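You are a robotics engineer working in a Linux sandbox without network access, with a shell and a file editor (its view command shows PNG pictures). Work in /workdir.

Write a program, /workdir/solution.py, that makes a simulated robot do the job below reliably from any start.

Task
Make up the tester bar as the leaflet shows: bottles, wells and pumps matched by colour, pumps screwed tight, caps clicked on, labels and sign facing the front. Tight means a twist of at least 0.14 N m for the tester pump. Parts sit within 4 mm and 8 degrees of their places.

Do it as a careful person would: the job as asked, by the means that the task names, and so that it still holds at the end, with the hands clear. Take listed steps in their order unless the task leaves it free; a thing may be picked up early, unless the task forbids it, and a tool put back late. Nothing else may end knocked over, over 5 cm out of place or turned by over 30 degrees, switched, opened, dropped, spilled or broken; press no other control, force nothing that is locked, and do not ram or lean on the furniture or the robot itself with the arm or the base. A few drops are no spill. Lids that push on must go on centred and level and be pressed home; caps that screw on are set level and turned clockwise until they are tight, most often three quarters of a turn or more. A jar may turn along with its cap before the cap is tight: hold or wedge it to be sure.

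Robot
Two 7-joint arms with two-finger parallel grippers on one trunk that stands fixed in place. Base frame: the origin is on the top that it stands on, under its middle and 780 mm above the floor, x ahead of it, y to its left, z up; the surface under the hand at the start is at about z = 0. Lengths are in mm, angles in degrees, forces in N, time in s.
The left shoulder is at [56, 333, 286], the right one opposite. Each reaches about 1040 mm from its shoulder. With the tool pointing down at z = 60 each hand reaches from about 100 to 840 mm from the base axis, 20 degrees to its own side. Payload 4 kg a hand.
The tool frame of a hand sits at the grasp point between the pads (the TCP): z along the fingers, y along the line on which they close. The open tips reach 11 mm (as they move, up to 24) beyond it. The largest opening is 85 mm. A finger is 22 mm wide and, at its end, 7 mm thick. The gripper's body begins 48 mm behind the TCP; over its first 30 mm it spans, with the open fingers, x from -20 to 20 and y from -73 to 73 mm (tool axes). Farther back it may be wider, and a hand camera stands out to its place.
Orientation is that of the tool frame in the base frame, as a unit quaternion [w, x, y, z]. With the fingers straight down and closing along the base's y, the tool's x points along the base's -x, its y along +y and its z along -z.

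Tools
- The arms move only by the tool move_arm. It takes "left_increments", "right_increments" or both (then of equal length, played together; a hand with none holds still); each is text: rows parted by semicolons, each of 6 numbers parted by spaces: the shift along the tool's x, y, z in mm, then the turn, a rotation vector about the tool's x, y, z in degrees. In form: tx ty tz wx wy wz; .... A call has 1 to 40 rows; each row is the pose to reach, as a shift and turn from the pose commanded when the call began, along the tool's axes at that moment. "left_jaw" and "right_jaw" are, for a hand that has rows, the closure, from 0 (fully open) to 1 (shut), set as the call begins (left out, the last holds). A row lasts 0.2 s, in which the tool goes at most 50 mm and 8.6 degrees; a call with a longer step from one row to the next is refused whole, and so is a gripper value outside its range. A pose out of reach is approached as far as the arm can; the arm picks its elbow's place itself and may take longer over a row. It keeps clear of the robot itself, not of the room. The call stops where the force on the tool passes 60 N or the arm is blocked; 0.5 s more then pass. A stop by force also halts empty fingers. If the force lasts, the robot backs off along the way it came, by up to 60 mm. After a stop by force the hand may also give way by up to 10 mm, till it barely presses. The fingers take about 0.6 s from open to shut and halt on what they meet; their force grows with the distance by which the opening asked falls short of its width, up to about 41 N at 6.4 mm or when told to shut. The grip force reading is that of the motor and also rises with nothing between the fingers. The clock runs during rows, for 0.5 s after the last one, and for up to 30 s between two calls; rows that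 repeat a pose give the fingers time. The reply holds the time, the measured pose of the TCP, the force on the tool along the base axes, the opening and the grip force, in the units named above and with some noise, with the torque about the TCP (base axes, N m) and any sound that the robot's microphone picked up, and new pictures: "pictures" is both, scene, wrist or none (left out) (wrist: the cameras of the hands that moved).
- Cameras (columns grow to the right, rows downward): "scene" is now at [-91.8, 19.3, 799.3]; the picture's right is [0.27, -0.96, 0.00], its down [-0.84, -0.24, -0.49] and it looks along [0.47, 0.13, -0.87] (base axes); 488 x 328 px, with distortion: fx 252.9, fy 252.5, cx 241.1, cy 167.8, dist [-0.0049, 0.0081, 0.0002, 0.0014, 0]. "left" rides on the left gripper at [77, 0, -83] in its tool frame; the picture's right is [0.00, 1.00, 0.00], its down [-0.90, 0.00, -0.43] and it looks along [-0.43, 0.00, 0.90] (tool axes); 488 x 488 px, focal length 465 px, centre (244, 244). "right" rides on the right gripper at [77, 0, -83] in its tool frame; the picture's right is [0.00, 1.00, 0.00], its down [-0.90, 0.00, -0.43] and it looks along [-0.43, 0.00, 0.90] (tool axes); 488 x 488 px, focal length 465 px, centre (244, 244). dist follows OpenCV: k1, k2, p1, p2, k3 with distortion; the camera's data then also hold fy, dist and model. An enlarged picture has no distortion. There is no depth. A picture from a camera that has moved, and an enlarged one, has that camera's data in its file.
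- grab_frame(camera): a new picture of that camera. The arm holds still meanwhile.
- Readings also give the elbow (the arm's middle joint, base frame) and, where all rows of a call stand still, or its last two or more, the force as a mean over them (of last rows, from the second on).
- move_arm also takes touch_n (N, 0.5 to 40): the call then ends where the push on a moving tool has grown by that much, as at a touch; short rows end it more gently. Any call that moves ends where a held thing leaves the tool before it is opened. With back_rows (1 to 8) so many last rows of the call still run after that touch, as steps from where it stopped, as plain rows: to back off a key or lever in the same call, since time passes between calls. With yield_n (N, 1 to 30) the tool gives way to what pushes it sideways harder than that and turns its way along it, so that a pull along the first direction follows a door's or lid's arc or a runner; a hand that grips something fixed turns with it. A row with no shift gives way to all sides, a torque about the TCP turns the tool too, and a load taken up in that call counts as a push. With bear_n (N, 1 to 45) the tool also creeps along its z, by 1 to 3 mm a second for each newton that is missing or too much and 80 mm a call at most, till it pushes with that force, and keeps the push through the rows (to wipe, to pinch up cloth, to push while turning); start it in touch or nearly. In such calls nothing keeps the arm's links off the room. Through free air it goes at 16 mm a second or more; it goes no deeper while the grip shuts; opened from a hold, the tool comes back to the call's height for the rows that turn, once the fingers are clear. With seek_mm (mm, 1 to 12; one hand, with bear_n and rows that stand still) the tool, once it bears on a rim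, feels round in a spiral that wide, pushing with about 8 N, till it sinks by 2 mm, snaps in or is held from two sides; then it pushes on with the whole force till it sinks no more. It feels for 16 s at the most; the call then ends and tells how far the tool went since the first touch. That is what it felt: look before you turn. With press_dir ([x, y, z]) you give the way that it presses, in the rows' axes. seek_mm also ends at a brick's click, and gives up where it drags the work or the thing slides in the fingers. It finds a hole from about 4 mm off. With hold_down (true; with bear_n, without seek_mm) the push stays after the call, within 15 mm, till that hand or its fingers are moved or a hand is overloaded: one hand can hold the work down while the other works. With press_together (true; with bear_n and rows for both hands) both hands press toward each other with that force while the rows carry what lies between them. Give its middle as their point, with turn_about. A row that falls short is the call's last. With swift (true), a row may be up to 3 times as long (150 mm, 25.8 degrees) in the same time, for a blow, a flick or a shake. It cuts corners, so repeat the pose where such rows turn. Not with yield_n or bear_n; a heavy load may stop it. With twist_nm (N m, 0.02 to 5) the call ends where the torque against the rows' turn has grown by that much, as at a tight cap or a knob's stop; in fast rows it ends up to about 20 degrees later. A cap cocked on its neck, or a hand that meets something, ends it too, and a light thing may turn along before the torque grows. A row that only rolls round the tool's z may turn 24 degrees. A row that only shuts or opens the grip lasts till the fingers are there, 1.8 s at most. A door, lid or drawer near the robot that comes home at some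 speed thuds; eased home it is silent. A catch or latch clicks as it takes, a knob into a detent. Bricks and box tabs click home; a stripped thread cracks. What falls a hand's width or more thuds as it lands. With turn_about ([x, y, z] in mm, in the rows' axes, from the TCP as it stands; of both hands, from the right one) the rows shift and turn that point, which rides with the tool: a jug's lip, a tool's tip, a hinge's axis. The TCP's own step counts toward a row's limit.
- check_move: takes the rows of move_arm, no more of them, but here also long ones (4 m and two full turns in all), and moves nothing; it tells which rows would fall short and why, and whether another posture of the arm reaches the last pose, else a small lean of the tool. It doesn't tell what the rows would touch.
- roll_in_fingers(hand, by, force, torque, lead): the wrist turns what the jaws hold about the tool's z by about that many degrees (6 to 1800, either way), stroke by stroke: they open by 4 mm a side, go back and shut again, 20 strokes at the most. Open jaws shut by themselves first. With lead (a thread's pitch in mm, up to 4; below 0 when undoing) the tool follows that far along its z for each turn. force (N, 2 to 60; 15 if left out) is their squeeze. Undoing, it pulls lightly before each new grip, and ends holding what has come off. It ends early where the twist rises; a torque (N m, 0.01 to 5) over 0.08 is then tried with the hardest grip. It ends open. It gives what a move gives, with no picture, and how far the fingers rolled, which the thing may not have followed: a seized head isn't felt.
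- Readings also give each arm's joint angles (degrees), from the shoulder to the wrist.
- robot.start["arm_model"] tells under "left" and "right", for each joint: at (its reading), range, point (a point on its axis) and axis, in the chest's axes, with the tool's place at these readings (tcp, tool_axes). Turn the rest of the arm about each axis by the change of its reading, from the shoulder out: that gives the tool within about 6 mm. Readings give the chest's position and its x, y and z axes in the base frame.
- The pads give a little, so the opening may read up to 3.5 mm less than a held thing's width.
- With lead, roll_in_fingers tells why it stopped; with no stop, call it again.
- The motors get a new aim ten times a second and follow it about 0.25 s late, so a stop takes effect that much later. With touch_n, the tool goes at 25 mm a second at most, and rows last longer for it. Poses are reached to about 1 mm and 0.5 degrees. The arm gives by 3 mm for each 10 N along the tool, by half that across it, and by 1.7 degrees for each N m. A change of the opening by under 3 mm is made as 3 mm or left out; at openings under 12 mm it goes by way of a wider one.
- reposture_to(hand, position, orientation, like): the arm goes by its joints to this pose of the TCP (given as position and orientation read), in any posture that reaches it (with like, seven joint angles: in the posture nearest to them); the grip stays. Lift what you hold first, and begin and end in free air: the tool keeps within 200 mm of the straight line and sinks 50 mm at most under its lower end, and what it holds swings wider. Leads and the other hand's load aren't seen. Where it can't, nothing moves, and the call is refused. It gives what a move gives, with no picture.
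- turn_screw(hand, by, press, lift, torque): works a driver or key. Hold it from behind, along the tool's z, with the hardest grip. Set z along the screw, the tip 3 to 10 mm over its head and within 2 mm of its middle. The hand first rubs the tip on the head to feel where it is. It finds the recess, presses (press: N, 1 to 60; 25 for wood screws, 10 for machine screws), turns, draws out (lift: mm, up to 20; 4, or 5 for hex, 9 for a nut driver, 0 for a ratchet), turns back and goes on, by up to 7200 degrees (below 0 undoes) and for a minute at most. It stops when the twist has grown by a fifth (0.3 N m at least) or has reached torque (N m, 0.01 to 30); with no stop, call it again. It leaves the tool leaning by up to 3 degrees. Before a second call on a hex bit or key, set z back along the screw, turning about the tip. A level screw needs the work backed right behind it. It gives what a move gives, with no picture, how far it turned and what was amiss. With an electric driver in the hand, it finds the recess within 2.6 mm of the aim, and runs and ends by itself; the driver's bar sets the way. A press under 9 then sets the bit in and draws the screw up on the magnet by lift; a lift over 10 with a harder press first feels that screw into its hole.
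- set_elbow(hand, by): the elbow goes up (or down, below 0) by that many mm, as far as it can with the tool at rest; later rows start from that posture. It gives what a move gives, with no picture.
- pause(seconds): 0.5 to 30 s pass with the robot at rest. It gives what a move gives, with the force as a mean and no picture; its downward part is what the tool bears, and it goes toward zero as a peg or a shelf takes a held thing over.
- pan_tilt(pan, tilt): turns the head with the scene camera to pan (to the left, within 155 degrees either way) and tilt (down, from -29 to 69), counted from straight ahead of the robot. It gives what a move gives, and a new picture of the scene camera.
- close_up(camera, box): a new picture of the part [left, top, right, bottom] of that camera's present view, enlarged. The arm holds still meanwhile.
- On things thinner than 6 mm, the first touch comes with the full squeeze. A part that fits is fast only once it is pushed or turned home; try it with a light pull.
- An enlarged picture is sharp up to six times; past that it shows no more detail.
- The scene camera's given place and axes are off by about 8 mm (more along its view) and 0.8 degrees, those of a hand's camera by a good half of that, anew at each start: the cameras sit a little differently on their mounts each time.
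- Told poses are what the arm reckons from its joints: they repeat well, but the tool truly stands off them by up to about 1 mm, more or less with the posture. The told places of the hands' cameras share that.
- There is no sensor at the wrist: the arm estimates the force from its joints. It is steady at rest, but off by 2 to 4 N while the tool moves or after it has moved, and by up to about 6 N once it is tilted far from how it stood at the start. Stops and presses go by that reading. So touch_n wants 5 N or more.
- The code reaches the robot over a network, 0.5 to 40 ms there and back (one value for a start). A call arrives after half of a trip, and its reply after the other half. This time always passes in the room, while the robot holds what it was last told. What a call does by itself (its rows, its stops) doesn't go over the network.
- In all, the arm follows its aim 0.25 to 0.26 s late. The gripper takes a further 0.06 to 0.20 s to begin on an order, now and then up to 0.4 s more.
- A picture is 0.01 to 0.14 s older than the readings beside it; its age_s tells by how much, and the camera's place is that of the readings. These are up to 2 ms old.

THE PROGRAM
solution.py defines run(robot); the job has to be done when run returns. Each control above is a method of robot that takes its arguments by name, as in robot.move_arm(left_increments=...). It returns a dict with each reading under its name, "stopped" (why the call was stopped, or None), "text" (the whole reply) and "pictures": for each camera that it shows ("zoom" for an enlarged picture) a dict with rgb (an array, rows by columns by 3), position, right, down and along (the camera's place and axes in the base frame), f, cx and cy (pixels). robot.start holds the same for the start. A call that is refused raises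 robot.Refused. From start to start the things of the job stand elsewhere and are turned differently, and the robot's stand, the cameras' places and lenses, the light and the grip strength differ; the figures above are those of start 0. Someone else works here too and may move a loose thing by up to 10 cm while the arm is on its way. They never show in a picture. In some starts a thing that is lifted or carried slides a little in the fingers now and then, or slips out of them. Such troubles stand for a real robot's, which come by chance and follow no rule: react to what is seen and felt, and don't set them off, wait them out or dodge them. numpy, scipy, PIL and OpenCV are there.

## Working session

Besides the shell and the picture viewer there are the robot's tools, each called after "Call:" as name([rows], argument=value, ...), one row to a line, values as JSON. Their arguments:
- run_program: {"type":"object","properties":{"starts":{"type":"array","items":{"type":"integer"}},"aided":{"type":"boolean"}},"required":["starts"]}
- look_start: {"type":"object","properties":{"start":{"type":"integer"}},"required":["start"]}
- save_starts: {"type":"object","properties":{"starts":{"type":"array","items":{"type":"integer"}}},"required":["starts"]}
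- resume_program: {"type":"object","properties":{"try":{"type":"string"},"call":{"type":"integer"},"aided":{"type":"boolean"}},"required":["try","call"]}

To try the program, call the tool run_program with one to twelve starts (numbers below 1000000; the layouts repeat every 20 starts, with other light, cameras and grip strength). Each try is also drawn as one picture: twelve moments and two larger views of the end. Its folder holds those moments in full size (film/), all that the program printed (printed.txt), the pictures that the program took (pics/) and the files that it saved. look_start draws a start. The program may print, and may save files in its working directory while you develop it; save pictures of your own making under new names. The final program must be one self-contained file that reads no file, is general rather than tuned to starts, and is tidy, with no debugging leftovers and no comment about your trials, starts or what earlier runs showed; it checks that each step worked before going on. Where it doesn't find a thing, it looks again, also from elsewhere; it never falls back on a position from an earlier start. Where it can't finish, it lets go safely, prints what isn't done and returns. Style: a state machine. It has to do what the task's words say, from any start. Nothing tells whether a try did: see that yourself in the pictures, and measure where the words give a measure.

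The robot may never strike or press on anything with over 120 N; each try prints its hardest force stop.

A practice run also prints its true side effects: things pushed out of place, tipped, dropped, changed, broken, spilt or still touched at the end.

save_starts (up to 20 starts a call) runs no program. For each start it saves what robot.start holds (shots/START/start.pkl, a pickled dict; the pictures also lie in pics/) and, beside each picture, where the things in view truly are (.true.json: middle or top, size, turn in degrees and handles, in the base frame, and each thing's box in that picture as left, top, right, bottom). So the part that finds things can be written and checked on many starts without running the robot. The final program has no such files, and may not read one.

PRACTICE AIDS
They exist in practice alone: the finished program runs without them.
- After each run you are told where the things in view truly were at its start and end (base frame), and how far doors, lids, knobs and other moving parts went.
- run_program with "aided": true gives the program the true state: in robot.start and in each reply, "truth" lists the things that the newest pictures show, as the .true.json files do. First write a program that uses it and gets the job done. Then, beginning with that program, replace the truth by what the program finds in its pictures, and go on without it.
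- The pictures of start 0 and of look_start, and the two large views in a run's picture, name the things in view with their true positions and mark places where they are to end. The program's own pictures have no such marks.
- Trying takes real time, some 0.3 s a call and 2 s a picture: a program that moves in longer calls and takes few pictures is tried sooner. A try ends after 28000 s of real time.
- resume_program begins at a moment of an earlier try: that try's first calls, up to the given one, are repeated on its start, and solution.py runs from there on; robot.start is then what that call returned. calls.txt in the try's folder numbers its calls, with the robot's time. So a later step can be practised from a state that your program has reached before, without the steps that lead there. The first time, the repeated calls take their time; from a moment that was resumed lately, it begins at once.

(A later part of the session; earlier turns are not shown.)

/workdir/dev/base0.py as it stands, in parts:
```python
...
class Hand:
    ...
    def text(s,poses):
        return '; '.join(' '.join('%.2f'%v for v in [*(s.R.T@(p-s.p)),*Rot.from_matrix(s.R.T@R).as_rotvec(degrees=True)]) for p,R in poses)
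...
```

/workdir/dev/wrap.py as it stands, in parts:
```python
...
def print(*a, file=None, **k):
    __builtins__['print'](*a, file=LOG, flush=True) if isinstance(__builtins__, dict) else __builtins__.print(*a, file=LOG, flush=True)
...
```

Call:
run_program(starts=[58,59,60,62,66,88,94])

```text
start 58: the program ran to its end; ended at 1720 s after 1114 calls; force stops 0; side effects: none; picture: runs/037_start58/film.png
truly, at the start (base frame, mm): tester bottle middle [335.0, 615.0, 66.0], turned -82.0 degrees; tester bottle middle [413.0, 610.0, 66.0], turned -104.0 degrees; tester bottle middle [340.0, 525.0, 66.0], turned -70.0 degrees; tester bottle middle [415.0, 522.0, 66.0], turned -96.0 degrees; tester sign middle [245.0, 575.0, 29.0], turned -90.0 degrees; tester pump middle [440.0, -171.0, 79.0], turned -90.0 degrees; dust cap middle [217.0, -168.0, 25.0], turned 180.0 degrees; tester pump middle [370.0, -171.0, 79.0], turned -90.0 degrees; dust cap middle [217.0, -240.0, 25.0], turned 180.0 degrees; tester pump middle [440.0, -241.0, 79.0], turned -90.0 degrees; dust cap middle [294.0, -156.0, 21.0], turned 42.0 degrees; tester pump middle [370.0, -241.0, 79.0], turned -90.0 degrees; dust cap middle [281.0, -240.0, 25.0], turned 180.0 degrees; flip lid middle [655.0, 65.0, 265.0], turned to -0.0 degrees (shut 0.0, open 165.0); conditioner bottle middle [588.0, 162.0, 161.0], turned -85.0 degrees; kit board middle [345.0, 200.0, 49.0], turned -90.0 degrees
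truly, at the end (base frame, mm): tester bottle middle [260.0, 387.0, 82.0], turned -92.0 degrees; tester bottle middle [261.0, 308.0, 82.0], turned -92.0 degrees; tester bottle middle [260.0, 230.0, 82.0], turned -92.0 degrees; tester bottle middle [260.0, 152.0, 82.0], turned -93.0 degrees; tester sign middle [205.0, 269.0, 45.0], turned -90.0 degrees; tester pump middle [260.0, 387.0, 107.0], turned 88.0 degrees; dust cap middle [260.0, 387.0, 160.0], turned -56.0 degrees; tester pump middle [261.0, 308.0, 107.0], turned -114.0 degrees; dust cap middle [261.0, 308.0, 160.0], turned 44.0 degrees; tester pump middle [260.0, 230.0, 107.0], turned -146.0 degrees; dust cap middle [260.0, 152.0, 160.0], turned -157.0 degrees; tester pump middle [260.0, 152.0, 107.0], turned 147.0 degrees; dust cap middle [260.0, 230.0, 160.0], turned 135.0 degrees; hair towel middle [72.0, 878.0, 29.0], its own corners [[171.0, 935.0, 3.0], [51.0, 852.0, 5.0], [-33.0, 941.0, 3.0], [194.0, 868.0, 9.0]], 19% lying open; lab beaker middle [395.0, 725.0, 48.0], turned 180.0 degrees
truly, parts that move: flip lid turns from 0 (shut) to 165 (open) degrees: -0 at the start, -0 to -0 on the way, -0 at the end; flip lid turns from 0 (shut) to 165 (open) degrees: -0 at the start, -0 to -0 on the way, -0 at the end; flip lid turns from 0 (shut) to 165 (open) degrees: -0 at the start, -0 to -0 on the way, -0 at the end; flip lid turns from 0 (shut) to 165 (open) degrees: -0 at the start, -0 to -0 on the way, -0 at the end; print key slides from 0 (shut) to 4 (open) mm: -0 at the start, -0 to -0 on the way, -0 at the end; kitchen scale tare button slides from 0 (shut) to 2 (open) mm: -0 at the start, -0 to -0 on the way, -0 at the end; price checker switch slides from 0 (shut) to 14 (open) mm: 0 at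 the start, 0 to 0 on the way, 0 at the end; roll cover turns from 0 (shut) to 110 (open) degrees: -0 at the start, -0 to -0 on the way, -0 at the end
bottle of the green well: done
bottle of the yellow well: done
bottle of the orange well: done
bottle of the brown well: done
pump of the green well: done
pump of the orange well: done
pump of the brown well: done
pump of the yellow well: done
cap of the brown well: done
pick: the hand met something on its way to the blue cap
cap of the orange well: done
cap of the yellow well: done
cap of the green well: done
sign: done
The tester bar is made up.

start 59: the program ran to its end; ended at 1671 s after 1031 calls; force stops 0; side effects: none; picture: runs/037_start59/film.png
truly, at the start (base frame, mm): tester bottle middle [335.0, 615.0, 66.0], turned -82.0 degrees; tester bottle middle [395.0, 618.0, 66.0], turned 53.0 degrees; tester bottle middle [328.0, 534.0, 66.0], turned 130.0 degrees; tester bottle middle [415.0, 522.0, 66.0], turned -96.0 degrees; tester sign middle [245.0, 575.0, 29.0], turned -90.0 degrees; tester pump middle [440.0, -171.0, 79.0], turned -90.0 degrees; dust cap middle [217.0, -168.0, 25.0], turned 180.0 degrees; tester pump middle [370.0, -171.0, 79.0], turned -90.0 degrees; dust cap middle [217.0, -240.0, 25.0], turned 180.0 degrees; tester pump middle [440.0, -241.0, 79.0], turned -90.0 degrees; dust cap middle [281.0, -168.0, 25.0], turned 180.0 degrees; tester pump middle [370.0, -241.0, 79.0], turned -90.0 degrees; dust cap middle [272.0, -234.0, 21.0], turned 127.0 degrees; conditioner bottle middle [577.0, 503.0, 161.0], turned -90.0 degrees; conditioner bottle middle [583.0, 419.0, 161.0], turned -98.0 degrees; conditioner bottle middle [577.0, 581.0, 161.0], turned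 -90.0 degrees
truly, at the end (base frame, mm): tester bottle middle [260.0, 388.0, 82.0], turned -93.0 degrees; tester bottle middle [260.0, 309.0, 82.0], turned -93.0 degrees; tester bottle middle [260.0, 231.0, 82.0], turned -89.0 degrees; tester bottle middle [260.0, 153.0, 82.0], turned -93.0 degrees; tester sign middle [205.0, 269.0, 45.0], turned -90.0 degrees; tester pump middle [260.0, 388.0, 107.0], turned 146.0 degrees; dust cap middle [260.0, 388.0, 160.0], turned -140.0 degrees; tester pump middle [260.0, 309.0, 107.0], turned 148.0 degrees; dust cap middle [260.0, 309.0, 160.0], turned -119.0 degrees; tester pump middle [260.0, 231.0, 107.0], turned -131.0 degrees; dust cap middle [260.0, 231.0, 160.0], turned -157.0 degrees; tester pump middle [260.0, 153.0, 107.0], turned 145.0 degrees; dust cap middle [260.0, 153.0, 160.0], turned -110.0 degrees; hair towel middle [72.0, 878.0, 29.0], its own corners [[171.0, 935.0, 3.0], [51.0, 852.0, 5.0], [-33.0, 941.0, 3.0], [194.0, 868.0, 9.0]], 19% lying open; lab beaker middle [395.0, 725.0, 48.0], turned 180.0 degrees
truly, parts that move: flip lid turns from 0 (shut) to 165 (open) degrees: -0 at the start, -0 to -0 on the way, -0 at the end; flip lid turns from 0 (shut) to 165 (open) degrees: -0 at the start, -0 to -0 on the way, -0 at the end; flip lid turns from 0 (shut) to 165 (open) degrees: -0 at the start, -0 to -0 on the way, -0 at the end; flip lid turns from 0 (shut) to 165 (open) degrees: -0 at the start, -0 to -0 on the way, -0 at the end; price checker switch slides from 0 (shut) to 14 (open) mm: 0 at the start, 0 to 0 on the way, 0 at the end; flip lid turns from 0 (shut) to 165 (open) degrees: -0 at the start, -0 to -0 on the way, -0 at the end; ticket printer switch slides from 0 (shut) to 14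 (open) mm: 0 at the start, 0 to 0 on the way, 0 at the end; print key slides from 0 (shut) to 4 (open) mm: -0 at the start, -0 to -0 on the way, -0 at the end
bottle of the green well: done
bottle of the yellow well: done
bottle of the orange well: done
bottle of the brown well: done
pump of the green well: done
pump of the orange well: done
pump of the brown well: done
pump of the yellow well: done
cap of the brown well: done
pick: the fingers did not close well on the blue cap
cap of the orange well: done
cap of the yellow well: done
cap of the green well: done
sign: done
The tester bar is made up.

start 60: the program ran to its end; ended at 1432 s after 936 calls; force stops 0; side effects: none; picture: runs/037_start60/film.png
truly, at the start (base frame, mm): tester bottle middle [335.0, 615.0, 66.0], turned -82.0 degrees; tester bottle middle [413.0, 610.0, 66.0], turned -104.0 degrees; tester bottle middle [340.0, 525.0, 66.0], turned -70.0 degrees; tester bottle middle [415.0, 522.0, 66.0], turned -96.0 degrees; tester sign middle [245.0, 575.0, 29.0], turned -90.0 degrees; tester pump middle [440.0, -171.0, 79.0], turned -90.0 degrees; dust cap middle [217.0, -168.0, 25.0], turned 180.0 degrees; tester pump middle [370.0, -171.0, 79.0], turned -90.0 degrees; dust cap middle [217.0, -240.0, 25.0], turned 180.0 degrees; tester pump middle [440.0, -241.0, 79.0], turned -90.0 degrees; dust cap middle [281.0, -168.0, 25.0], turned 180.0 degrees; tester pump middle [370.0, -241.0, 79.0], turned -90.0 degrees; dust cap middle [281.0, -240.0, 25.0], turned 180.0 degrees; conditioner bottle middle [581.0, 158.0, 161.0], turned -89.0 degrees; flip lid middle [655.0, -107.0, 270.0], turned to -0.0 degrees (shut 0.0, open 165.0); lab beaker middle [395.0, 725.0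, 48.0], turned 180.0 degrees
truly, at the end (base frame, mm): tester bottle middle [260.0, 387.0, 82.0], turned -93.0 degrees; tester bottle middle [260.0, 309.0, 82.0], turned -94.0 degrees; tester bottle middle [259.0, 232.0, 82.0], turned -91.0 degrees; tester bottle middle [260.0, 154.0, 82.0], turned -93.0 degrees; tester sign middle [205.0, 271.0, 45.0], turned -90.0 degrees; tester pump middle [260.0, 387.0, 107.0], turned 145.0 degrees; dust cap middle [260.0, 387.0, 160.0], turned -60.0 degrees; tester pump middle [260.0, 309.0, 107.0], turned 6.0 degrees; dust cap middle [260.0, 309.0, 160.0], turned 125.0 degrees; tester pump middle [259.0, 232.0, 107.0], turned -153.0 degrees; dust cap middle [259.0, 232.0, 160.0], turned -159.0 degrees; tester pump middle [260.0, 154.0, 107.0], turned 143.0 degrees; dust cap middle [260.0, 154.0, 160.0], turned -100.0 degrees; hair towel middle [72.0, 878.0, 29.0], its own corners [[171.0, 935.0, 3.0], [51.0, 852.0, 5.0], [-33.0, 941.0, 3.0], [194.0, 868.0, 9.0]], 19% lying open; lab beaker middle [395.0, 725.0, 48.0], turned 180.0 degrees
truly, parts that move: flip lid turns from 0 (shut) to 165 (open) degrees: -0 at the start, -0 to -0 on the way, -0 at the end; flip lid turns from 0 (shut) to 165 (open) degrees: -0 at the start, -0 to -0 on the way, -0 at the end; flip lid turns from 0 (shut) to 165 (open) degrees: -0 at the start, -0 to -0 on the way, -0 at the end; print key slides from 0 (shut) to 4 (open) mm: -0 at the start, -0 to -0 on the way, -0 at the end; kitchen scale tare button slides from 0 (shut) to 2 (open) mm: -0 at the start, -0 to -0 on the way, -0 at the end; price checker switch slides from 0 (shut) to 14 (open) mm: 0 at the start, 0 to 0 on the way, 0 at the end; roll cover turns from 0 (shut)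 to 110 (open) degrees: -0 at the start, -0 to -0 on the way, -0 at the end
bottle of the green well: done
bottle of the yellow well: done
bottle of the orange well: done
bottle of the brown well: done
pump of the green well: done
pump of the orange well: done
pump of the brown well: done
pump of the yellow well: done
cap of the brown well: done
cap of the orange well: done
cap of the yellow well: done
cap of the green well: done
sign: done
The tester bar is made up.

start 62: the program ran to its end; ended at 1662 s after 1023 calls; force stops 0; side effects: none; picture: runs/037_start62/film.png
truly, at the start (base frame, mm): tester bottle middle [335.0, 565.0, 66.0], turned -82.0 degrees; tester bottle middle [413.0, 560.0, 66.0], turned -104.0 degrees; tester bottle middle [340.0, 475.0, 66.0], turned -70.0 degrees; tester bottle middle [415.0, 472.0, 66.0], turned -96.0 degrees; tester sign middle [245.0, 525.0, 29.0], turned -90.0 degrees; tester pump middle [440.0, -221.0, 79.0], turned -90.0 degrees; dust cap middle [220.0, -231.0, 21.0], turned 121.0 degrees; tester pump middle [370.0, -221.0, 79.0], turned -90.0 degrees; dust cap middle [234.0, -297.0, 21.0], turned -61.0 degrees; tester pump middle [440.0, -291.0, 79.0], turned -90.0 degrees; dust cap middle [281.0, -218.0, 25.0], turned 180.0 degrees; tester pump middle [370.0, -291.0, 79.0], turned -90.0 degrees; dust cap middle [281.0, -290.0, 25.0], turned 180.0 degrees; flip lid middle [655.0, -59.0, 265.0], turned to -0.0 degrees (shut 0.0, open 165.0); flip lid middle [655.0, 15.0, 265.0], turned to -0.0 degrees (shut 0.0, open 165.0); shampoo bottle middle [655.0, -59.0, 158.0], turned -88.0 degrees
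truly, at the end (base frame, mm): tester bottle middle [261.0, 337.0, 82.0], turned -90.0 degrees; tester bottle middle [260.0, 258.0, 82.0], turned -92.0 degrees; tester bottle middle [260.0, 180.0, 82.0], turned -93.0 degrees; tester bottle middle [260.0, 102.0, 82.0], turned -93.0 degrees; tester sign middle [205.0, 219.0, 45.0], turned -90.0 degrees; tester pump middle [261.0, 337.0, 107.0], turned 111.0 degrees; dust cap middle [260.0, 102.0, 160.0], turned -148.0 degrees; tester pump middle [260.0, 258.0, 107.0], turned 7.0 degrees; dust cap middle [260.0, 180.0, 160.0], turned -67.0 degrees; tester pump middle [260.0, 180.0, 107.0], turned -114.0 degrees; dust cap middle [261.0, 337.0, 160.0], turned 104.0 degrees; tester pump middle [260.0, 102.0, 107.0], turned -113.0 degrees; dust cap middle [260.0, 258.0, 160.0], turned 94.0 degrees; hair towel middle [72.0, 828.0, 29.0], its own corners [[171.0, 885.0, 3.0], [51.0, 802.0, 5.0], [-33.0, 891.0, 3.0], [194.0, 818.0, 9.0]], 19% lying open; lab beaker middle [395.0, 675.0, 48.0], turned 180.0 degrees; block of goods-in forms middle [265.0, -510.0, 5.0], turned -90.0 degrees
truly, parts that move: flip lid turns from 0 (shut) to 165 (open) degrees: -0 at the start, -0 to -0 on the way, -0 at the end; flip lid turns from 0 (shut) to 165 (open) degrees: -0 at the start, -0 to -0 on the way, -0 at the end; flip lid turns from 0 (shut) to 165 (open) degrees: -0 at the start, -0 to -0 on the way, -0 at the end; price checker switch slides from 0 (shut) to 14 (open) mm: 0 at the start, 0 to 0 on the way, 0 at the end; flip lid turns from 0 (shut) to 165 (open) degrees: -0 at the start, -0 to -0 on the way, -0 at the end; ticket printer switch slides from 0 (shut) to 14 (open) mm: 0 at the start, 0 to 0 on the way, 0 at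 the end; print key slides from 0 (shut) to 4 (open) mm: -0 at the start, -0 to -0 on the way, -0 at the end; kitchen scale tare button slides from 0 (shut) to 2 (open) mm: -0 at the start, -0 to -0 on the way, -0 at the end
bottle of the green well: done
bottle of the yellow well: done
bottle of the orange well: done
bottle of the brown well: done
pump of the orange well: done
pump of the green well: done
pump of the brown well: done
pump of the yellow well: done
cap of the brown well: done
cap of the orange well: done
pick: the hand met something on its way to the blue cap
cap of the yellow well: done
cap of the green well: done
sign: done
The tester bar is made up.

start 66: the program ran to its end; ended at 1440 s after 900 calls; force stops 0; side effects: none; picture: runs/037_start66/film.png
truly, at the start (base frame, mm): tester bottle middle [335.0, 615.0, 66.0], turned -82.0 degrees; tester bottle middle [413.0, 610.0, 66.0], turned -104.0 degrees; tester bottle middle [331.0, 531.0, 66.0], turned 112.0 degrees; tester bottle middle [415.0, 522.0, 66.0], turned -96.0 degrees; tester sign middle [245.0, 575.0, 29.0], turned -90.0 degrees; tester pump middle [440.0, -171.0, 79.0], turned -90.0 degrees; dust cap middle [217.0, -168.0, 25.0], turned 180.0 degrees; tester pump middle [370.0, -171.0, 79.0], turned -90.0 degrees; dust cap middle [217.0, -240.0, 25.0], turned 180.0 degrees; tester pump middle [440.0, -241.0, 79.0], turned -90.0 degrees; dust cap middle [269.0, -172.0, 21.0], turned -78.0 degrees; tester pump middle [370.0, -241.0, 79.0], turned -90.0 degrees; dust cap middle [281.0, -240.0, 25.0], turned 180.0 degrees; flip lid middle [655.0, -107.0, 270.0], turned to -0.0 degrees (shut 0.0, open 165.0); conditioner bottle middle [575.0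, 143.0, 161.0], turned -90.0 degrees; flip lid middle [655.0, -181.0, 270.0], turned to -0.0 degrees (shut 0.0, open 165.0)
truly, at the end (base frame, mm): tester bottle middle [260.0, 387.0, 82.0], turned -93.0 degrees; tester bottle middle [260.0, 308.0, 82.0], turned -93.0 degrees; tester bottle middle [260.0, 232.0, 82.0], turned -93.0 degrees; tester bottle middle [260.0, 153.0, 82.0], turned -92.0 degrees; tester sign middle [205.0, 271.0, 45.0], turned -90.0 degrees; tester pump middle [260.0, 387.0, 107.0], turned 86.0 degrees; dust cap middle [260.0, 387.0, 160.0], turned -50.0 degrees; tester pump middle [260.0, 308.0, 107.0], turned 167.0 degrees; dust cap middle [260.0, 308.0, 160.0], turned 139.0 degrees; tester pump middle [260.0, 232.0, 107.0], turned -132.0 degrees; dust cap middle [260.0, 153.0, 160.0], turned -154.0 degrees; tester pump middle [260.0, 153.0, 107.0], turned 148.0 degrees; dust cap middle [260.0, 232.0, 160.0], turned -20.0 degrees; hair towel middle [72.0, 878.0, 29.0], its own corners [[170.0, 935.0, 3.0], [51.0, 852.0, 5.0], [-33.0, 941.0, 3.0], [194.0, 868.0, 9.0]], 19% lying open; lab beaker middle [395.0, 725.0, 48.0], turned -180.0 degrees
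truly, parts that move: flip lid turns from 0 (shut) to 165 (open) degrees: -0 at the start, -0 to -0 on the way, -0 at the end; flip lid turns from 0 (shut) to 165 (open) degrees: -0 at the start, -0 to -0 on the way, -0 at the end; flip lid turns from 0 (shut) to 165 (open) degrees: -0 at the start, -0 to -0 on the way, -0 at the end; price checker switch slides from 0 (shut) to 14 (open) mm: 0 at the start, 0 to 0 on the way, 0 at the end; ticket printer switch slides from 0 (shut) to 14 (open) mm: 0 at the start, 0 to 0 on the way, 0 at the end; print key slides from 0 (shut) to 4 (open) mm: -0 at the start, -0 to -0 on the way, -0 at the end; kitchen scale tare button slides from 0 (shut) to 2 (open) mm: -0 at the start, -0 to -0 on the way, -0 at the end
bottle of the green well: done
bottle of the yellow well: done
bottle of the orange well: done
bottle of the brown well: done
pump of the green well: done
pump of the orange well: done
pump of the brown well: done
pump of the yellow well: done
cap of the brown well: done
cap of the orange well: done
cap of the yellow well: done
cap of the green well: done
sign: done
The tester bar is made up.

start 88: the program ran to its end; ended at 1754 s after 1090 calls; force stops 0; side effects: none; picture: runs/037_start88/film.png
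truly, at the start (base frame, mm): tester bottle middle [381.0, 607.0, 66.0], turned 21.0 degrees; tester bottle middle [290.0, 525.0, 66.0], turned -70.0 degrees; tester bottle middle [365.0, 522.0, 66.0], turned -96.0 degrees; tester pump middle [390.0, -171.0, 79.0], turned -90.0 degrees; dust cap middle [167.0, -168.0, 25.0], turned 180.0 degrees; tester pump middle [320.0, -171.0, 79.0], turned -90.0 degrees; dust cap middle [167.0, -240.0, 25.0], turned 180.0 degrees; tester pump middle [390.0, -241.0, 79.0], turned -90.0 degrees; dust cap middle [231.0, -168.0, 25.0], turned 180.0 degrees; tester pump middle [320.0, -241.0, 79.0], turned -90.0 degrees; dust cap middle [246.0, -247.0, 21.0], turned -148.0 degrees; conditioner bottle middle [539.0, 412.0, 161.0], turned -92.0 degrees; conditioner bottle middle [537.0, 492.0, 161.0], turned -95.0 degrees; conditioner bottle middle [527.0, 335.0, 161.0], turned -90.0 degrees; flip lid middle [605.0, -107.0, 270.0], turned to -0.0 degrees (shut 0.0, open 165.0); conditioner bottle middle [605.0, 409.0, 161.0], turned -92.0 degrees
truly, at the end (base frame, mm): tester bottle middle [210.0, 387.0, 82.0], turned -92.0 degrees; tester bottle middle [210.0, 309.0, 82.0], turned -93.0 degrees; tester bottle middle [210.0, 231.0, 82.0], turned -93.0 degrees; tester bottle middle [210.0, 152.0, 82.0], turned -94.0 degrees; tester sign middle [155.0, 271.0, 45.0], turned -90.0 degrees; tester pump middle [210.0, 387.0, 107.0], turned -132.0 degrees; dust cap middle [210.0, 387.0, 160.0], turned 60.0 degrees; tester pump middle [210.0, 309.0, 107.0], turned 27.0 degrees; dust cap middle [210.0, 309.0, 160.0], turned 101.0 degrees; tester pump middle [210.0, 231.0, 107.0], turned -94.0 degrees; dust cap middle [210.0, 231.0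, 160.0], turned -20.0 degrees; tester pump middle [210.0, 152.0, 107.0], turned -74.0 degrees; dust cap middle [210.0, 152.0, 160.0], turned -113.0 degrees; lab beaker middle [345.0, 725.0, 48.0], turned 180.0 degrees; hair towel middle [22.0, 878.0, 29.0], its own corners [[121.0, 935.0, 3.0], [1.0, 852.0, 5.0], [-83.0, 941.0, 3.0], [144.0, 868.0, 9.0]], 19% lying open; print key middle [475.0, -598.0, 101.0], slid to -0.0 (shut 0.0, open 4.0)
truly, parts that move: flip lid turns from 0 (shut) to 165 (open) degrees: -0 at the start, -0 to -0 on the way, -0 at the end; flip lid turns from 0 (shut) to 165 (open) degrees: -0 at the start, -0 to -0 on the way, -0 at the end; flip lid turns from 0 (shut) to 165 (open) degrees: -0 at the start, -0 to -0 on the way, -0 at the end; price checker switch slides from 0 (shut) to 14 (open) mm: 0 at the start, 0 to 0 on the way, 0 at the end; ticket printer switch slides from 0 (shut) to 14 (open) mm: 0 at the start, 0 to 0 on the way, 0 at the end; print key slides from 0 (shut) to 4 (open) mm: -0 at the start, -0 to -0 on the way, -0 at the end; roll cover turns from 0 (shut) to 110 (open) degrees: -0 at the start, -0 to -0 on the way, -0 at the end; kitchen scale tare button slides from 0 (shut) to 2 (open) mm: -0 at the start, -0 to -0 on the way, -0 at the end
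bottle of the green well: done
bottle of the yellow well: done
bottle of the brown well: done
bottle of the orange well: done
pump of the yellow well: done
pump of the green well: done
pump of the orange well: done
pump of the brown well: done
cap of the brown well: done
cap of the orange well: done
cap of the yellow well: done
cap of the green well: done
sign: done
The tester bar is made up.

start 94: the program ran to its end; ended at 1711 s after 1082 calls; force stops 0; side effects: none; picture: runs/037_start94/film.png
truly, at the start (base frame, mm): tester bottle middle [273.0, 574.0, 66.0], turned -61.0 degrees; tester bottle middle [363.0, 560.0, 66.0], turned -104.0 degrees; tester bottle middle [290.0, 475.0, 66.0], turned -70.0 degrees; tester bottle middle [365.0, 472.0, 66.0], turned -96.0 degrees; tester pump middle [390.0, -221.0, 79.0], turned -90.0 degrees; dust cap middle [167.0, -218.0, 25.0], turned 180.0 degrees; tester pump middle [320.0, -221.0, 79.0], turned -90.0 degrees; dust cap middle [167.0, -290.0, 25.0], turned 180.0 degrees; tester pump middle [390.0, -291.0, 79.0], turned -90.0 degrees; dust cap middle [231.0, -218.0, 25.0], turned 180.0 degrees; tester pump middle [320.0, -291.0, 79.0], turned -90.0 degrees; dust cap middle [221.0, -278.0, 21.0], turned -89.0 degrees; conditioner bottle middle [542.0, 447.0, 161.0], turned -87.0 degrees; conditioner bottle middle [523.0, 362.0, 161.0], turned -90.0 degrees; conditioner bottle middle [527.0, 531.0, 161.0], turned -90.0 degrees; conditioner bottle middle [605.0, 457.0, 161.0], turned -88.0 degrees
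truly, at the end (base frame, mm): tester bottle middle [210.0, 338.0, 82.0], turned -91.0 degrees; tester bottle middle [210.0, 260.0, 82.0], turned -93.0 degrees; tester bottle middle [210.0, 181.0, 82.0], turned -92.0 degrees; tester bottle middle [210.0, 104.0, 82.0], turned -93.0 degrees; tester sign middle [155.0, 219.0, 45.0], turned -90.0 degrees; tester pump middle [210.0, 338.0, 107.0], turned -54.0 degrees; dust cap middle [210.0, 338.0, 160.0], turned 41.0 degrees; tester pump middle [210.0, 260.0, 107.0], turned -132.0 degrees; dust cap middle [210.0, 181.0, 160.0], turned 62.0 degrees; tester pump middle [210.0, 181.0, 107.0], turned -110.0 degrees; dust cap middle [210.0, 260.0, 160.0], turned 0.0 degrees; tester pump middle [210.0, 104.0, 107.0], turned 146.0 degrees; dust cap middle [210.0, 104.0, 160.0], turned -127.0 degrees; lab beaker middle [345.0, 675.0, 48.0], turned 180.0 degrees; hair towel middle [22.0, 828.0, 29.0], its own corners [[121.0, 885.0, 3.0], [1.0, 802.0, 5.0], [-83.0, 891.0, 3.0], [144.0, 818.0, 9.0]], 19% lying open; print key middle [475.0, -648.0, 101.0], slid to -0.0 (shut 0.0, open 4.0)
truly, parts that move: flip lid turns from 0 (shut) to 165 (open) degrees: -0 at the start, -0 to -0 on the way, -0 at the end; flip lid turns from 0 (shut) to 165 (open) degrees: -0 at the start, -0 to -0 on the way, -0 at the end; flip lid turns from 0 (shut) to 165 (open) degrees: -0 at the start, -0 to -0 on the way, -0 at the end; flip lid turns from 0 (shut) to 165 (open) degrees: -0 at the start, -0 to -0 on the way, -0 at the end; price checker switch slides from 0 (shut) to 14 (open) mm: 0 at the start, 0 to 0 on the way, 0 at the end; ticket printer switch slides from 0 (shut) to 14 (open) mm: 0 at the start, 0 to 0 on the way, 0 at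 the end; print key slides from 0 (shut) to 4 (open) mm: -0 at the start, -0 to -0 on the way, -0 at the end; kitchen scale tare button slides from 0 (shut) to 2 (open) mm: -0 at the start, -0 to -0 on the way, -0 at the end
bottle of the yellow well: done
bottle of the orange well: done
bottle of the brown well: done
bottle of the green well: done
pump of the green well: done
pump of the yellow well: done
pump of the orange well: done
pump of the brown well: done
cap of the brown well: done
cap of the orange well: done
cap of the yellow well: done
cap of the green well: done
sign: done
The tester bar is made up.
```

```bash
cd /workdir && python - <<'E'
import glob,os
from PIL import Image, ImageDraw
runs=sorted(glob.glob('runs/036_*')+glob.glob('runs/037_*'))
for r in runs[:2]:
    print(r, sorted(os.listdir(r)), sorted(glob.glob(r+'/pics/*.png'))[-8:], sorted(os.listdir(r+'/film'))[-3:])
E
```

```text
runs/036_start50 ['calls.txt', 'film', 'film.png', 'pics', 'printed.txt', 'solution.py'] ['runs/036_start50/pics/923_right.png', 'runs/036_start50/pics/925_right.png', 'runs/036_start50/pics/927_right.png', 'runs/036_start50/pics/933_right.png', 'runs/036_start50/pics/935_right.png', 'runs/036_start50/pics/937_right.png', 'runs/036_start50/pics/939_right.png', 'runs/036_start50/pics/952_left.png'] ['09_1075s.png', '10_1259s.png', '11_1486s.png']
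runs/036_start51 ['calls.txt', 'film', 'film.png', 'pics', 'printed.txt', 'solution.py'] ['runs/036_start51/pics/927_left.png', 'runs/036_start51/pics/940_left.png', 'runs/036_start51/pics/947_left.png', 'runs/036_start51/pics/952_left.png', 'runs/036_start51/pics/965_left.png', 'runs/036_start51/pics/977_left.png', 'runs/036_start51/pics/984_left.png', 'runs/036_start51/pics/997_left.png'] ['09_1149s.png', '10_1351s.png', '11_1643s.png']
```

```bash
cd /workdir && sed -n 1,420p solution.py
```

```text
"""Makes up the tester bar: bottles into their wells, pumps screwed on, caps clicked on, sign into its slot.

Lengths are in mm and angles in degrees. A pose is a 4 x 4 matrix in the base frame. The frame of a part lies
in the middle of its foot, with z along its axis and x out of its front.
"""
import contextlib
import enum
import itertools
import math
from dataclasses import dataclass, field, replace

import cv2
import numpy as np
from scipy.spatial.transform import Rotation


# ---------------------------------------------------------------- geometry

def shift(x=0.0, y=0.0, z=0.0):
    pose = np.eye(4)
    pose[:3, 3] = x, y, z
    return pose


def turn(x=0.0, y=0.0, z=0.0):
    """The turn by a rotation vector."""
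    pose = np.eye(4)
    pose[:3, :3] = cv2.Rodrigues(np.radians([x, y, z]))[0]
    return pose


def inverse(pose):
    result = np.eye(4)
    result[:3, :3] = pose[:3, :3].T
    result[:3, 3] = -pose[:3, 3] @ pose[:3, :3]
    return result


def apply(pose, points):
    return np.asarray(points, float) @ pose[:3, :3].T + pose[:3, 3]


def as_step(pose):
    """The shift and the rotation vector that make up a pose."""
    return np.r_[pose[:3, 3], Rotation.from_matrix(pose[:3, :3]).as_rotvec(degrees=True)]


def from_step(step):
    return shift(*step[:3]) @ turn(*step[3:6])


def difference(a, b):
    """The distance and the angle between two poses."""
    step = as_step(inverse(a) @ b)
    return np.linalg.norm(step[:3]), np.linalg.norm(step[3:])


def raised(pose, height):
    return shift(z=height) @ pose


def heading(vector):
    return math.degrees(math.atan2(vector[1], vector[0]))


def wrap(angle):
    return (angle + 180.0) % 360.0 - 180.0


def slant(pose):
    """The angle between a frame's z and the vertical."""
    return math.degrees(math.acos(np.clip(pose[2, 2], -1.0, 1.0)))


def downward(side, lean=0.0):
    """A tool that points down with its camera towards `side`; `lean` moves the wrist to that side too."""
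    return turn(z=side) @ turn(x=180) @ turn(y=-lean)


def oval(z, half_x, half_y, power=2.0, count=48):
    angle = np.linspace(0.0, 2 * np.pi, count, endpoint=False)
    cos, sin = np.cos(angle), np.sin(angle)
    radius = (abs(cos) ** power + abs(sin) ** power) ** (-1 / power)
    return np.c_[half_x * radius * cos, half_y * radius * sin, np.full(count, float(z))]


def rectangle(z, half_x, half_y):
    return np.array([[half_x, half_y, z], [-half_x, half_y, z], [-half_x, -half_y, z], [half_x, -half_y, z]], float)


def block(pose, low, high, half_x, half_y, corner=0.0):
    """An obstacle: a box between two heights of a frame, with rounded upright edges."""
    return inverse(pose @ shift(z=(low + high) / 2)), (half_x, half_y, (high - low) / 2), corner


class Obstacles:
    def __init__(self, blocks):
        frames, halves, corners = (np.array(column, float) for column in zip(*blocks))
        self.axes, self.origins = frames[:, :3, :3].transpose(0, 2, 1), frames[:, None, :3, 3]
        self.corners = corners[:, None]
        self.halves = halves[:, None] - self.corners[..., None] * [1, 1, 0]

    def clearance(self, pose, balls):
        """The least gap between the obstacles and balls (x, y, z, radius) that ride on a pose."""
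        x, y, z = np.moveaxis(abs(apply(pose, balls[:, :3]) @ self.axes + self.origins) - self.halves, 2, 0)
        flat = np.hypot(np.maximum(x, 0), np.maximum(y, 0)) + np.minimum(np.maximum(x, y), 0) - self.corners
        gaps = np.hypot(np.maximum(flat, 0), np.maximum(z, 0)) + np.minimum(np.maximum(flat, z), 0)
        return float((gaps - balls[:, 3]).min())


# ---------------------------------------------------------------- the arms

UPPER_ARM, FOREARM, WRIST_TO_TCP = 420.8, 314.3, 309.5
JOINT_LOW = np.array([-165, -115, -165, 16, -165, 12, -172])
JOINT_HIGH = np.array([165, 115, 165, 143, 165, 112, 172])
FULL_OPENING = 85.0
MOST_ROWS = 40
WIDE_BERTH, ROOMY = 22.0, 40.0
CAMERA_IN_TOOL = shift(77, 0, -83) @ turn(y=-25.45) @ turn(z=90)


class Trouble(Exception):
    """A step didn't work out."""


def rows_between(start, goal, pace):
    step = as_step(inverse(start) @ goal)
    count = max(1, math.ceil(np.linalg.norm(step[:3]) / pace), math.ceil(np.linalg.norm(step[3:]) / 7))
    return [start @ from_step(step * (k + 1) / count) for k in range(count)]


def berths(count, gaps):
    """The room wanted at each step of a way, whose two ends have the given gaps."""
    steps = np.arange(count)
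    first, last = np.clip(gaps, 0, 8) - 1
    return np.minimum(np.minimum(first + 5 * steps, last + 5 * steps[::-1]), WIDE_BERTH)


def finger_reach(opening):
    """How far the fingertips stand beyond the TCP."""
    return 24.0 - 13.0 * (opening / FULL_OPENING) ** 2.5


def hand_balls(opening):
    """The hand as balls (x, y, z, radius) in the tool frame."""
    tip, half, share = finger_reach(opening), opening / 2, opening / FULL_OPENING
    heel = np.array([half + 23, tip - 52])
    knuckle = np.array([52 + 15 * share, -63 - 27 * share])
    finger = [(x, half + 3, tip - 2.5, 3) for x in (-8.5, 0, 8.5)]
    finger += [(x, half + 7, tip - back, 7) for x in (-5, 5) for back in (12, 20, 28, 36)]
    finger += [(x, half + 9, tip - back, 9) for x in (-11, 11) for back in (46, 58)]
    finger += [(x, *(heel + (knuckle - heel) * t), 10) for x in (-6, 6) for t in (0, 0.25, 0.5, 0.75, 1)]
    finger += [(0, 38, -92, 20), (0, 0, -59, 12), (14, 14, -59, 12), (-14, 14, -59, 12), (0, 26, -59, 12)]
    finger += [(x, 5, z, 12) for x in (76, 91) for z in (-92, -106)]
    finger += [(x, y, -152, 19) for x, y in ((66, 0), (66, 28), (38, 30))]
    finger += [(-44, 9, z, 13) for z in (-96, -112)] + [(50, 0, -108, 16)]
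    trunk = [(0, 0, z, 39) for z in (-92, -115, -138)] + [(0, 0, z, 48) for z in range(-185, -336, -30)]
    return np.vstack([finger, np.array(finger) * [1, -1, 1, 1], trunk])


def hand_blocks(pose):
    """The hand as an obstacle for the other one."""
    return [block(pose, -70, 24, 20, 70), block(pose @ shift(25), -175, -70, 80, 50), block(pose, -360, -175, 48, 48, 48)]


class Arm:
    """One arm: its readings, its kinematics with the elbow up, and its moves."""

    def __init__(self, robot, side):
        self.robot, self.side = robot, side
        self.sign = 1 if side == 'left' else -1
        self.directions = np.array([-self.sign, 1, self.sign, 1, self.sign, 1, self.sign])
        base = robot.start['arm_model'][side]['point'][0]
        self.shoulder = np.array([base[0], base[1], 0.0]) + robot.start['chest position']
        self.mount, self.white = np.zeros(6), np.ones(3, np.float32)
        self.snapped = False
        self.read(robot.start)

    def read(self, reply):
        w, x, y, z = reply[self.side + '_orientation']
        self.pose = shift(*reply[self.side + '_position'])
        self.pose[:3, :3] = Rotation.from_quat([x, y, z, w]).as_matrix()
        self.angles = np.array(reply[self.side + '_joint angles']) * self.directions
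        self.opening = reply[self.side + '_opening']
        self.torque = np.array(reply[self.side + '_wrist_torque'])
        self.snapped |= 'snap' in reply.get('text', '')
        return reply

    @property
    def parking(self):
        return shift(*self.shoulder[:2] + [110, 380 * self.sign], 380) @ downward(40 * self.sign)

    def angles_for(self, pose):
        """The joint angles that reach a pose with the elbow up, or None."""
        wrist = pose[:3, 3] - pose[:3, 2] * WRIST_TO_TCP - self.shoulder
        span = np.linalg.norm(wrist)
        if not UPPER_ARM - FOREARM < span < UPPER_ARM + FOREARM:
            return None
        bend = math.acos((span ** 2 - UPPER_ARM ** 2 - FOREARM ** 2) / (2 * UPPER_ARM * FOREARM))
        pitch = math.acos(wrist[2] / span) - math.atan2(FOREARM * math.sin(bend), UPPER_ARM + FOREARM * math.cos(bend))
        swing, pitch, bend = heading(wrist), math.degrees(pitch), math.degrees(bend)
        rest = inverse(turn(z=swing) @ turn(y=pitch + bend)) @ pose
        return np.array([swing, pitch, 0.0, bend, heading(rest[:2, 2]), slant(rest), heading(rest[2, :2] * [1, -1])])

    def pose_at(self, angles):
        swing, pitch, _, bend, twist, nod, roll = angles
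        return (shift(*self.shoulder) @ turn(z=swing) @ turn(y=pitch) @ shift(z=UPPER_ARM) @ turn(y=bend)
                @ shift(z=FOREARM) @ turn(z=twist) @ turn(y=nod) @ shift(z=WRIST_TO_TCP) @ turn(z=roll + 180))

    def leeway(self, pose):
        """How far the joints stay inside their working range at a pose; below 0 if it is out of reach."""
        angles = self.angles_for(pose)
        return -1.0 if angles is None else float(np.minimum(angles - JOINT_LOW, JOINT_HIGH - angles).min())

    def play(self, poses, opening=None, **options):
        """Runs through poses, one to a row, in one call."""
        origin = inverse(self.pose)
        rows = (' '.join('%.2f' % value for value in as_step(origin @ pose)) for pose in poses)
        options[self.side + '_increments'] = '; '.join(rows)
        if opening is not None:
            options[self.side + '_jaw'] = float(np.clip(1 - opening / FULL_OPENING, 0, 1))
        return self.read(self.robot.move_arm(**options))

    def move(self, goal, pace=35.0, rest=0, **options):
        """Goes straight to a pose at `pace` mm a row and stands there for `rest` rows."""
        pace = max(pace, difference(self.pose, goal)[0] / (MOST_ROWS - rest - 1))
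        return self.play(rows_between(self.pose, goal, pace) + [goal] * rest, **options)

    def go(self, *poses, pace=35.0):
        """A move through free air by way of some poses, which has to arrive."""
        rows = [row for ends in itertools.pairwise((self.pose, *poses)) for row in rows_between(*ends, pace)]
        for first in range(0, len(rows), MOST_ROWS):
            call = rows[first:first + MOST_ROWS]
            stopped = self.play(call)['stopped']
            if stopped or difference(self.pose, call[-1])[0] > 8:
                raise Trouble('the %s arm fell short of its aim (%s)' % (self.side, stopped or 'out of reach'))

    def settle(self, goal, within=0.35):
        """Takes out what is left between the tool and a pose nearby."""
        for _ in range(3):
            distance, angle = difference(self.pose, goal)
            if distance < within and angle < within:
                break
            self.move(goal, rest=1)

    def set_opening(self, opening, **options):
        return self.play([self.pose] * 4, opening, **options)

    def swing_to(self, pose):
        """Goes to a pose by the joints and ends with the elbow up. Tells whether the robot took the order."""
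        x, y, z, w = Rotation.from_matrix(pose[:3, :3]).as_quat()
        try:
            reply = self.read(self.robot.reposture_to(
                hand=self.side, position=pose[:3, 3].tolist(), orientation=[float(v) for v in (w, x, y, z)],
                like=(self.angles_for(pose) * self.directions).tolist()))
        except self.robot.Refused:
            return False
        if reply['stopped']:
            raise Trouble('the %s arm was stopped on its way (%s)' % (self.side, reply['stopped']))
        return True

    def way_through(self, poses, step):
        """The poses on the joints' way through some poses, `step` degrees apart at the most."""
        way = poses[:1]
        for first, last in itertools.pairwise(map(self.angles_for, poses)):
            count = math.ceil((abs(last - first) * [1, 1, 1, 1, 1, 1, 0.4]).max() / step)
            way += [self.pose_at(first + (last - first) * (k + 1) / count) for k in range(count)]
        return way

    def drawn_in(self, pose, height):
        """The upright tool at a handy distance from the shoulder, with the arm's swing and roll of a pose."""
        swing, *_, roll = self.angles_for(pose)
        return shift(*self.shoulder[:2]) @ turn(z=swing) @ shift(400, 0, min(height, 520)) @ downward(-roll)

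    def lifted_to(self, pose, height):
        """The pose moved up to a height, or as near to it as the arm reaches."""
        lift = height - pose[2, 3]
        while lift > 0 and self.leeway(raised(pose, lift)) < min(0.0, self.leeway(pose) + 0.5):
            lift -= 10
        return raised(pose, max(lift, 0))

    def way_out(self, pose, obstacles, balls):
        """Small steps from a pose up and away from the obstacles, until there is room around the balls."""
        way, least = [pose], min(0.0, self.leeway(pose))
        while len(way) < 25 and (gap := obstacles.clearance(way[-1], balls)) < ROOMY:
            spread = (0, -10, 10) if gap > 0 else (0,)
            steps = [shift(*step) @ way[-1] for step in itertools.product(spread, spread, (10, 0))]
            best = max((step for step in steps if self.leeway(step) >= least),
                       key=lambda step: round(obstacles.clearance(step, balls) + 0.3 * step[2, 3]), default=way[-1])
            if difference(best, way[-1])[0] < 1:
                break
            way.append(best)
        return way

    def free_way(self, start, goal, obstacles, balls):
        """The corners of the lowest way across that keeps the balls off the obstacles, direct or with the arm drawn in."""
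        end_gaps = [obstacles.clearance(pose, balls) for pose in (start, goal)]
        best = (-math.inf, None)
        for rise, draw in sorted(itertools.product(range(0, 330, 25), (0, 110)), key=sum):
            height = max(start[2, 3], goal[2, 3]) + rise
            first, last = (self.lifted_to(pose, height) for pose in (start, goal))
            if self.angles_for(first) is None or self.angles_for(last) is None:
                continue
            corners = [first] + [self.drawn_in(pose, height + 60) for pose in (first, last) if draw] + [last]
            way = rows_between(start, first, 25) + self.way_through(corners, 2.5) + rows_between(last, goal, 25)
            spare = ([obstacles.clearance(pose, balls) for pose in way] - berths(len(way), end_gaps)).min()
            if spare > best[0] + 0.5:
                best = spare, corners
            if spare >= 0:
                break
        if best[0] < 5 - WIDE_BERTH:
            raise Trouble('there is no free way for the %s arm' % self.side)
        return best[1]

    def travel(self, goal, obstacles, balls):
        """Goes out into the open, across by the joints, and in to a pose."""
        way_out, way_in = self.way_out(self.pose, obstacles, balls), self.way_out(goal, obstacles, balls)[::-1]
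        corners = self.free_way(way_out[-1], way_in[0], obstacles, balls)
        if difference(self.pose, corners[0])[0] > 2:
            self.go(*way_out[2::2], way_out[-1], corners[0])
        for before, pose in itertools.pairwise(self.way_through(corners, 50)):
            angles = self.angles_for(pose)
            near = abs(angles - self.angles_for(before)).max() < 8 and abs(angles - self.angles).max() < 45
            if near or not self.swing_to(pose):
                self.go(*self.way_through([before, pose], 12)[1:])
        self.go(*way_in[::2], goal, goal)

    def low_way(self, goal, corners, obstacles, balls):
        """Poses along a line by some corners on the counter, each as low as it safely can be, or None."""
        line = np.vstack([self.pose[:2, 3], *corners, goal[:2, 3]])
        lengths = np.r_[0, np.cumsum(np.linalg.norm(np.diff(line, axis=0), axis=1))]
        first, last = self.angles_for(self.pose), self.angles_for(goal)
        shares = np.linspace(0, 1, 2 + int(max(lengths[-1] / 20, abs(last - first).max() / 6)))
        end_gaps = [obstacles.clearance(pose, balls) for pose in (self.pose, goal)]
        way, heights = [], []
        for share, berth in zip(shares, berths(len(shares), end_gaps)):
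            pose = self.pose_at(first + (last - first) * share)
            pose[:3, 3] = *(np.interp(share * lengths[-1], lengths, column) for column in line.T), 0
            free = (height for height in range(40, 420, 10) if self.leeway(raised(pose, height)) > -1
                    and obstacles.clearance(raised(pose, height), balls) >= berth)
            way.append(pose)
            heights.append(next(free, None))
            if heights[-1] is None:
                return None
        heights[0], heights[-1] = max(heights[0], self.pose[2, 3]), max(heights[-1], goal[2, 3])
        way = [raised(pose, max(heights[max(index - 2, 0):index + 3])) for index, pose in enumerate(way)]
        return way if min(map(self.leeway, way)) > -2 and min(obstacles.clearance(pose, balls) for pose in way) > -1 else None

    def view_pose(self, point, side, distance, slope=0.0):
        """The pose whose camera sees a point from `slope` degrees off the vertical, towards `side`."""
        tool = downward(side, slope - 25.45)
        camera = tool @ CAMERA_IN_TOOL
        return shift(*(np.asarray(point) - camera[:3, 3] - camera[:3, 2] * distance)) @ tool


# ---------------------------------------------------------------- the things

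@dataclass(eq=False)
class Shape:
    """What a thing looks like and how much room it takes.

    solids: convex pieces (corners, paint) from the foot up; the paint None stands for the thing's own colour.
    rims: sharp edges (corners, paint, whether it bounds a hole, whether it faces up or down).
    blocks: (low, high, half_x, half_y, corner) for keeping clear of it.
    rests: the poses that it takes on a level top at the origin, the upright one first.
    leans: (tilt, roll about its axis) for the ways in which it may lean on something.
    """
    solids: list
    rims: list
    blocks: list
    rests: list
    leans: tuple = ()
    round: bool = False
    yaw_step: float = 15.0

    def __post_init__(self):
        self.middle = np.array([0.0, 0.0, (max(self.blocks[0][0], 0) + self.blocks[-1][1]) / 2])
        balls = []
        for low, high, half_x, half_y, _ in self.blocks:
            radius = min(half_x, half_y, (high - low) / 2)
            spans = ((radius - half_x, half_x - radius), (radius - half_y, half_y - radius), (low + radius, high - radius))
            axes = [np.linspace(a, b, 1 + math.ceil((b - a) / 10)) for a, b in spans]
            balls += [(*place, radius + 2) for place in itertools.product(*axes)]
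        self.balls = np.array(balls)

    def blocks_at(self, pose):
        return [block(pose, *sizes) for sizes in self.blocks]


def stack(*rings):
    return np.vstack([oval(*ring) for ring in rings])


def lying(middle, height):
    return shift(z=height) @ turn(y=90) @ shift(z=-middle)


OVAL = 2.6
BOTTLE_HEIGHT, WELL_DEPTH, WELL_PITCH, BAR_HEIGHT = 116.0, 26.0, 78.0, 42.0
BOARD_AHEAD, SLOT_AHEAD, SLOT_DEPTH = 17.0, 55.0, 11.0
TUBE_LENGTH = 85.0

BOTTLE = Shape(
    solids=[(stack((2, 15.9, 23.8, OVAL), (90, 15.6, 23.7, OVAL), (95.8, 13.8, 20, 2.3), (101, 11, 11.5)), None),
            (stack((102, 11.7, 11.7), (116, 10.5, 10.5)), None)],
    rims=[(oval(116, 10.5, 10.5), None, False, 1), (oval(116, 8.8, 8.8), None, True, 1)],
    blocks=[(0, 91, 16, 24, 13), (91, 96, 15, 22, 13), (96, 101, 13, 17, 13), (101, 116, 11.3, 11.3, 11.3)],
    rests=[np.eye(4), lying(58, 16)],
    leans=((25, 0), (55, 0), (115, 0), (155, 0), (30, 90), (60, 90), (90, 90), (115, 90), (90, 40), (90, -40), (30, 45), (30, -45)))
PUMP = Shape(
    solids=[(stack((2, 15, 15), (17.1, 15, 15), (18.3, 13.8, 13.8)), None),
            (stack((18.3, 10.2, 10.2), (27, 10.2, 10.2)), 'white'),
            (stack((32, 8.3, 8.3), (46, 8.3, 8.3), (46.5, 7.8, 7.8)), 'white')],
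    rims=[],
    blocks=[(-TUBE_LENGTH, 0, 2.5, 2.5, 2.5), (0, 18, 15.3, 15.3, 15.3), (18, 46, 10.3, 10.3, 10.3)],
    rests=[np.eye(4), lying(23, 15.3)], leans=((30, 0), (60, 0), (120, 0), (155, 0)), round=True)
CAP = Shape(
    solids=[(stack((0, 13.25, 13.25), (32.8, 13.25, 13.25), (33.9, 12.1, 12.1)), None)],
    rims=[], blocks=[(0, 34, 13, 13, 13)],
    rests=[np.eye(4), lying(17, 13)], leans=((30, 0), (60, 0)), round=True)
```

```bash
cd /workdir && python - <<'E'
import glob,os
from PIL import Image, ImageDraw
runs=sorted(glob.glob('runs/036_*')+glob.glob('runs/037_*'))
S=330
sheet=Image.new('RGB',(S*5,S*3))
for i,r in enumerate(runs):
    pics=sorted(glob.glob(r+'/pics/*.png'),key=lambda p:int(os.path.basename(p).split('_')[0]))
    im=Image.open(pics[-1]).convert('RGB').resize((S,S))
    ImageDraw.Draw(im).text((4,4),r[5:]+' '+os.path.basename(pics[-1]),fill=(255,255,0))
    sheet.paste(im,(S*(i%5),S*(i//5)))
sheet.save('/tmp/ends.png')
sheet=Image.new('RGB',(S*5,260*3))
for i,r in enumerate(runs):
    f=sorted(glob.glob(r+'/film/*.png'))[-1]
    im=Image.open(f).convert('RGB')
    if i==0: print(im.size)
E
```

```text
(640, 400)
```

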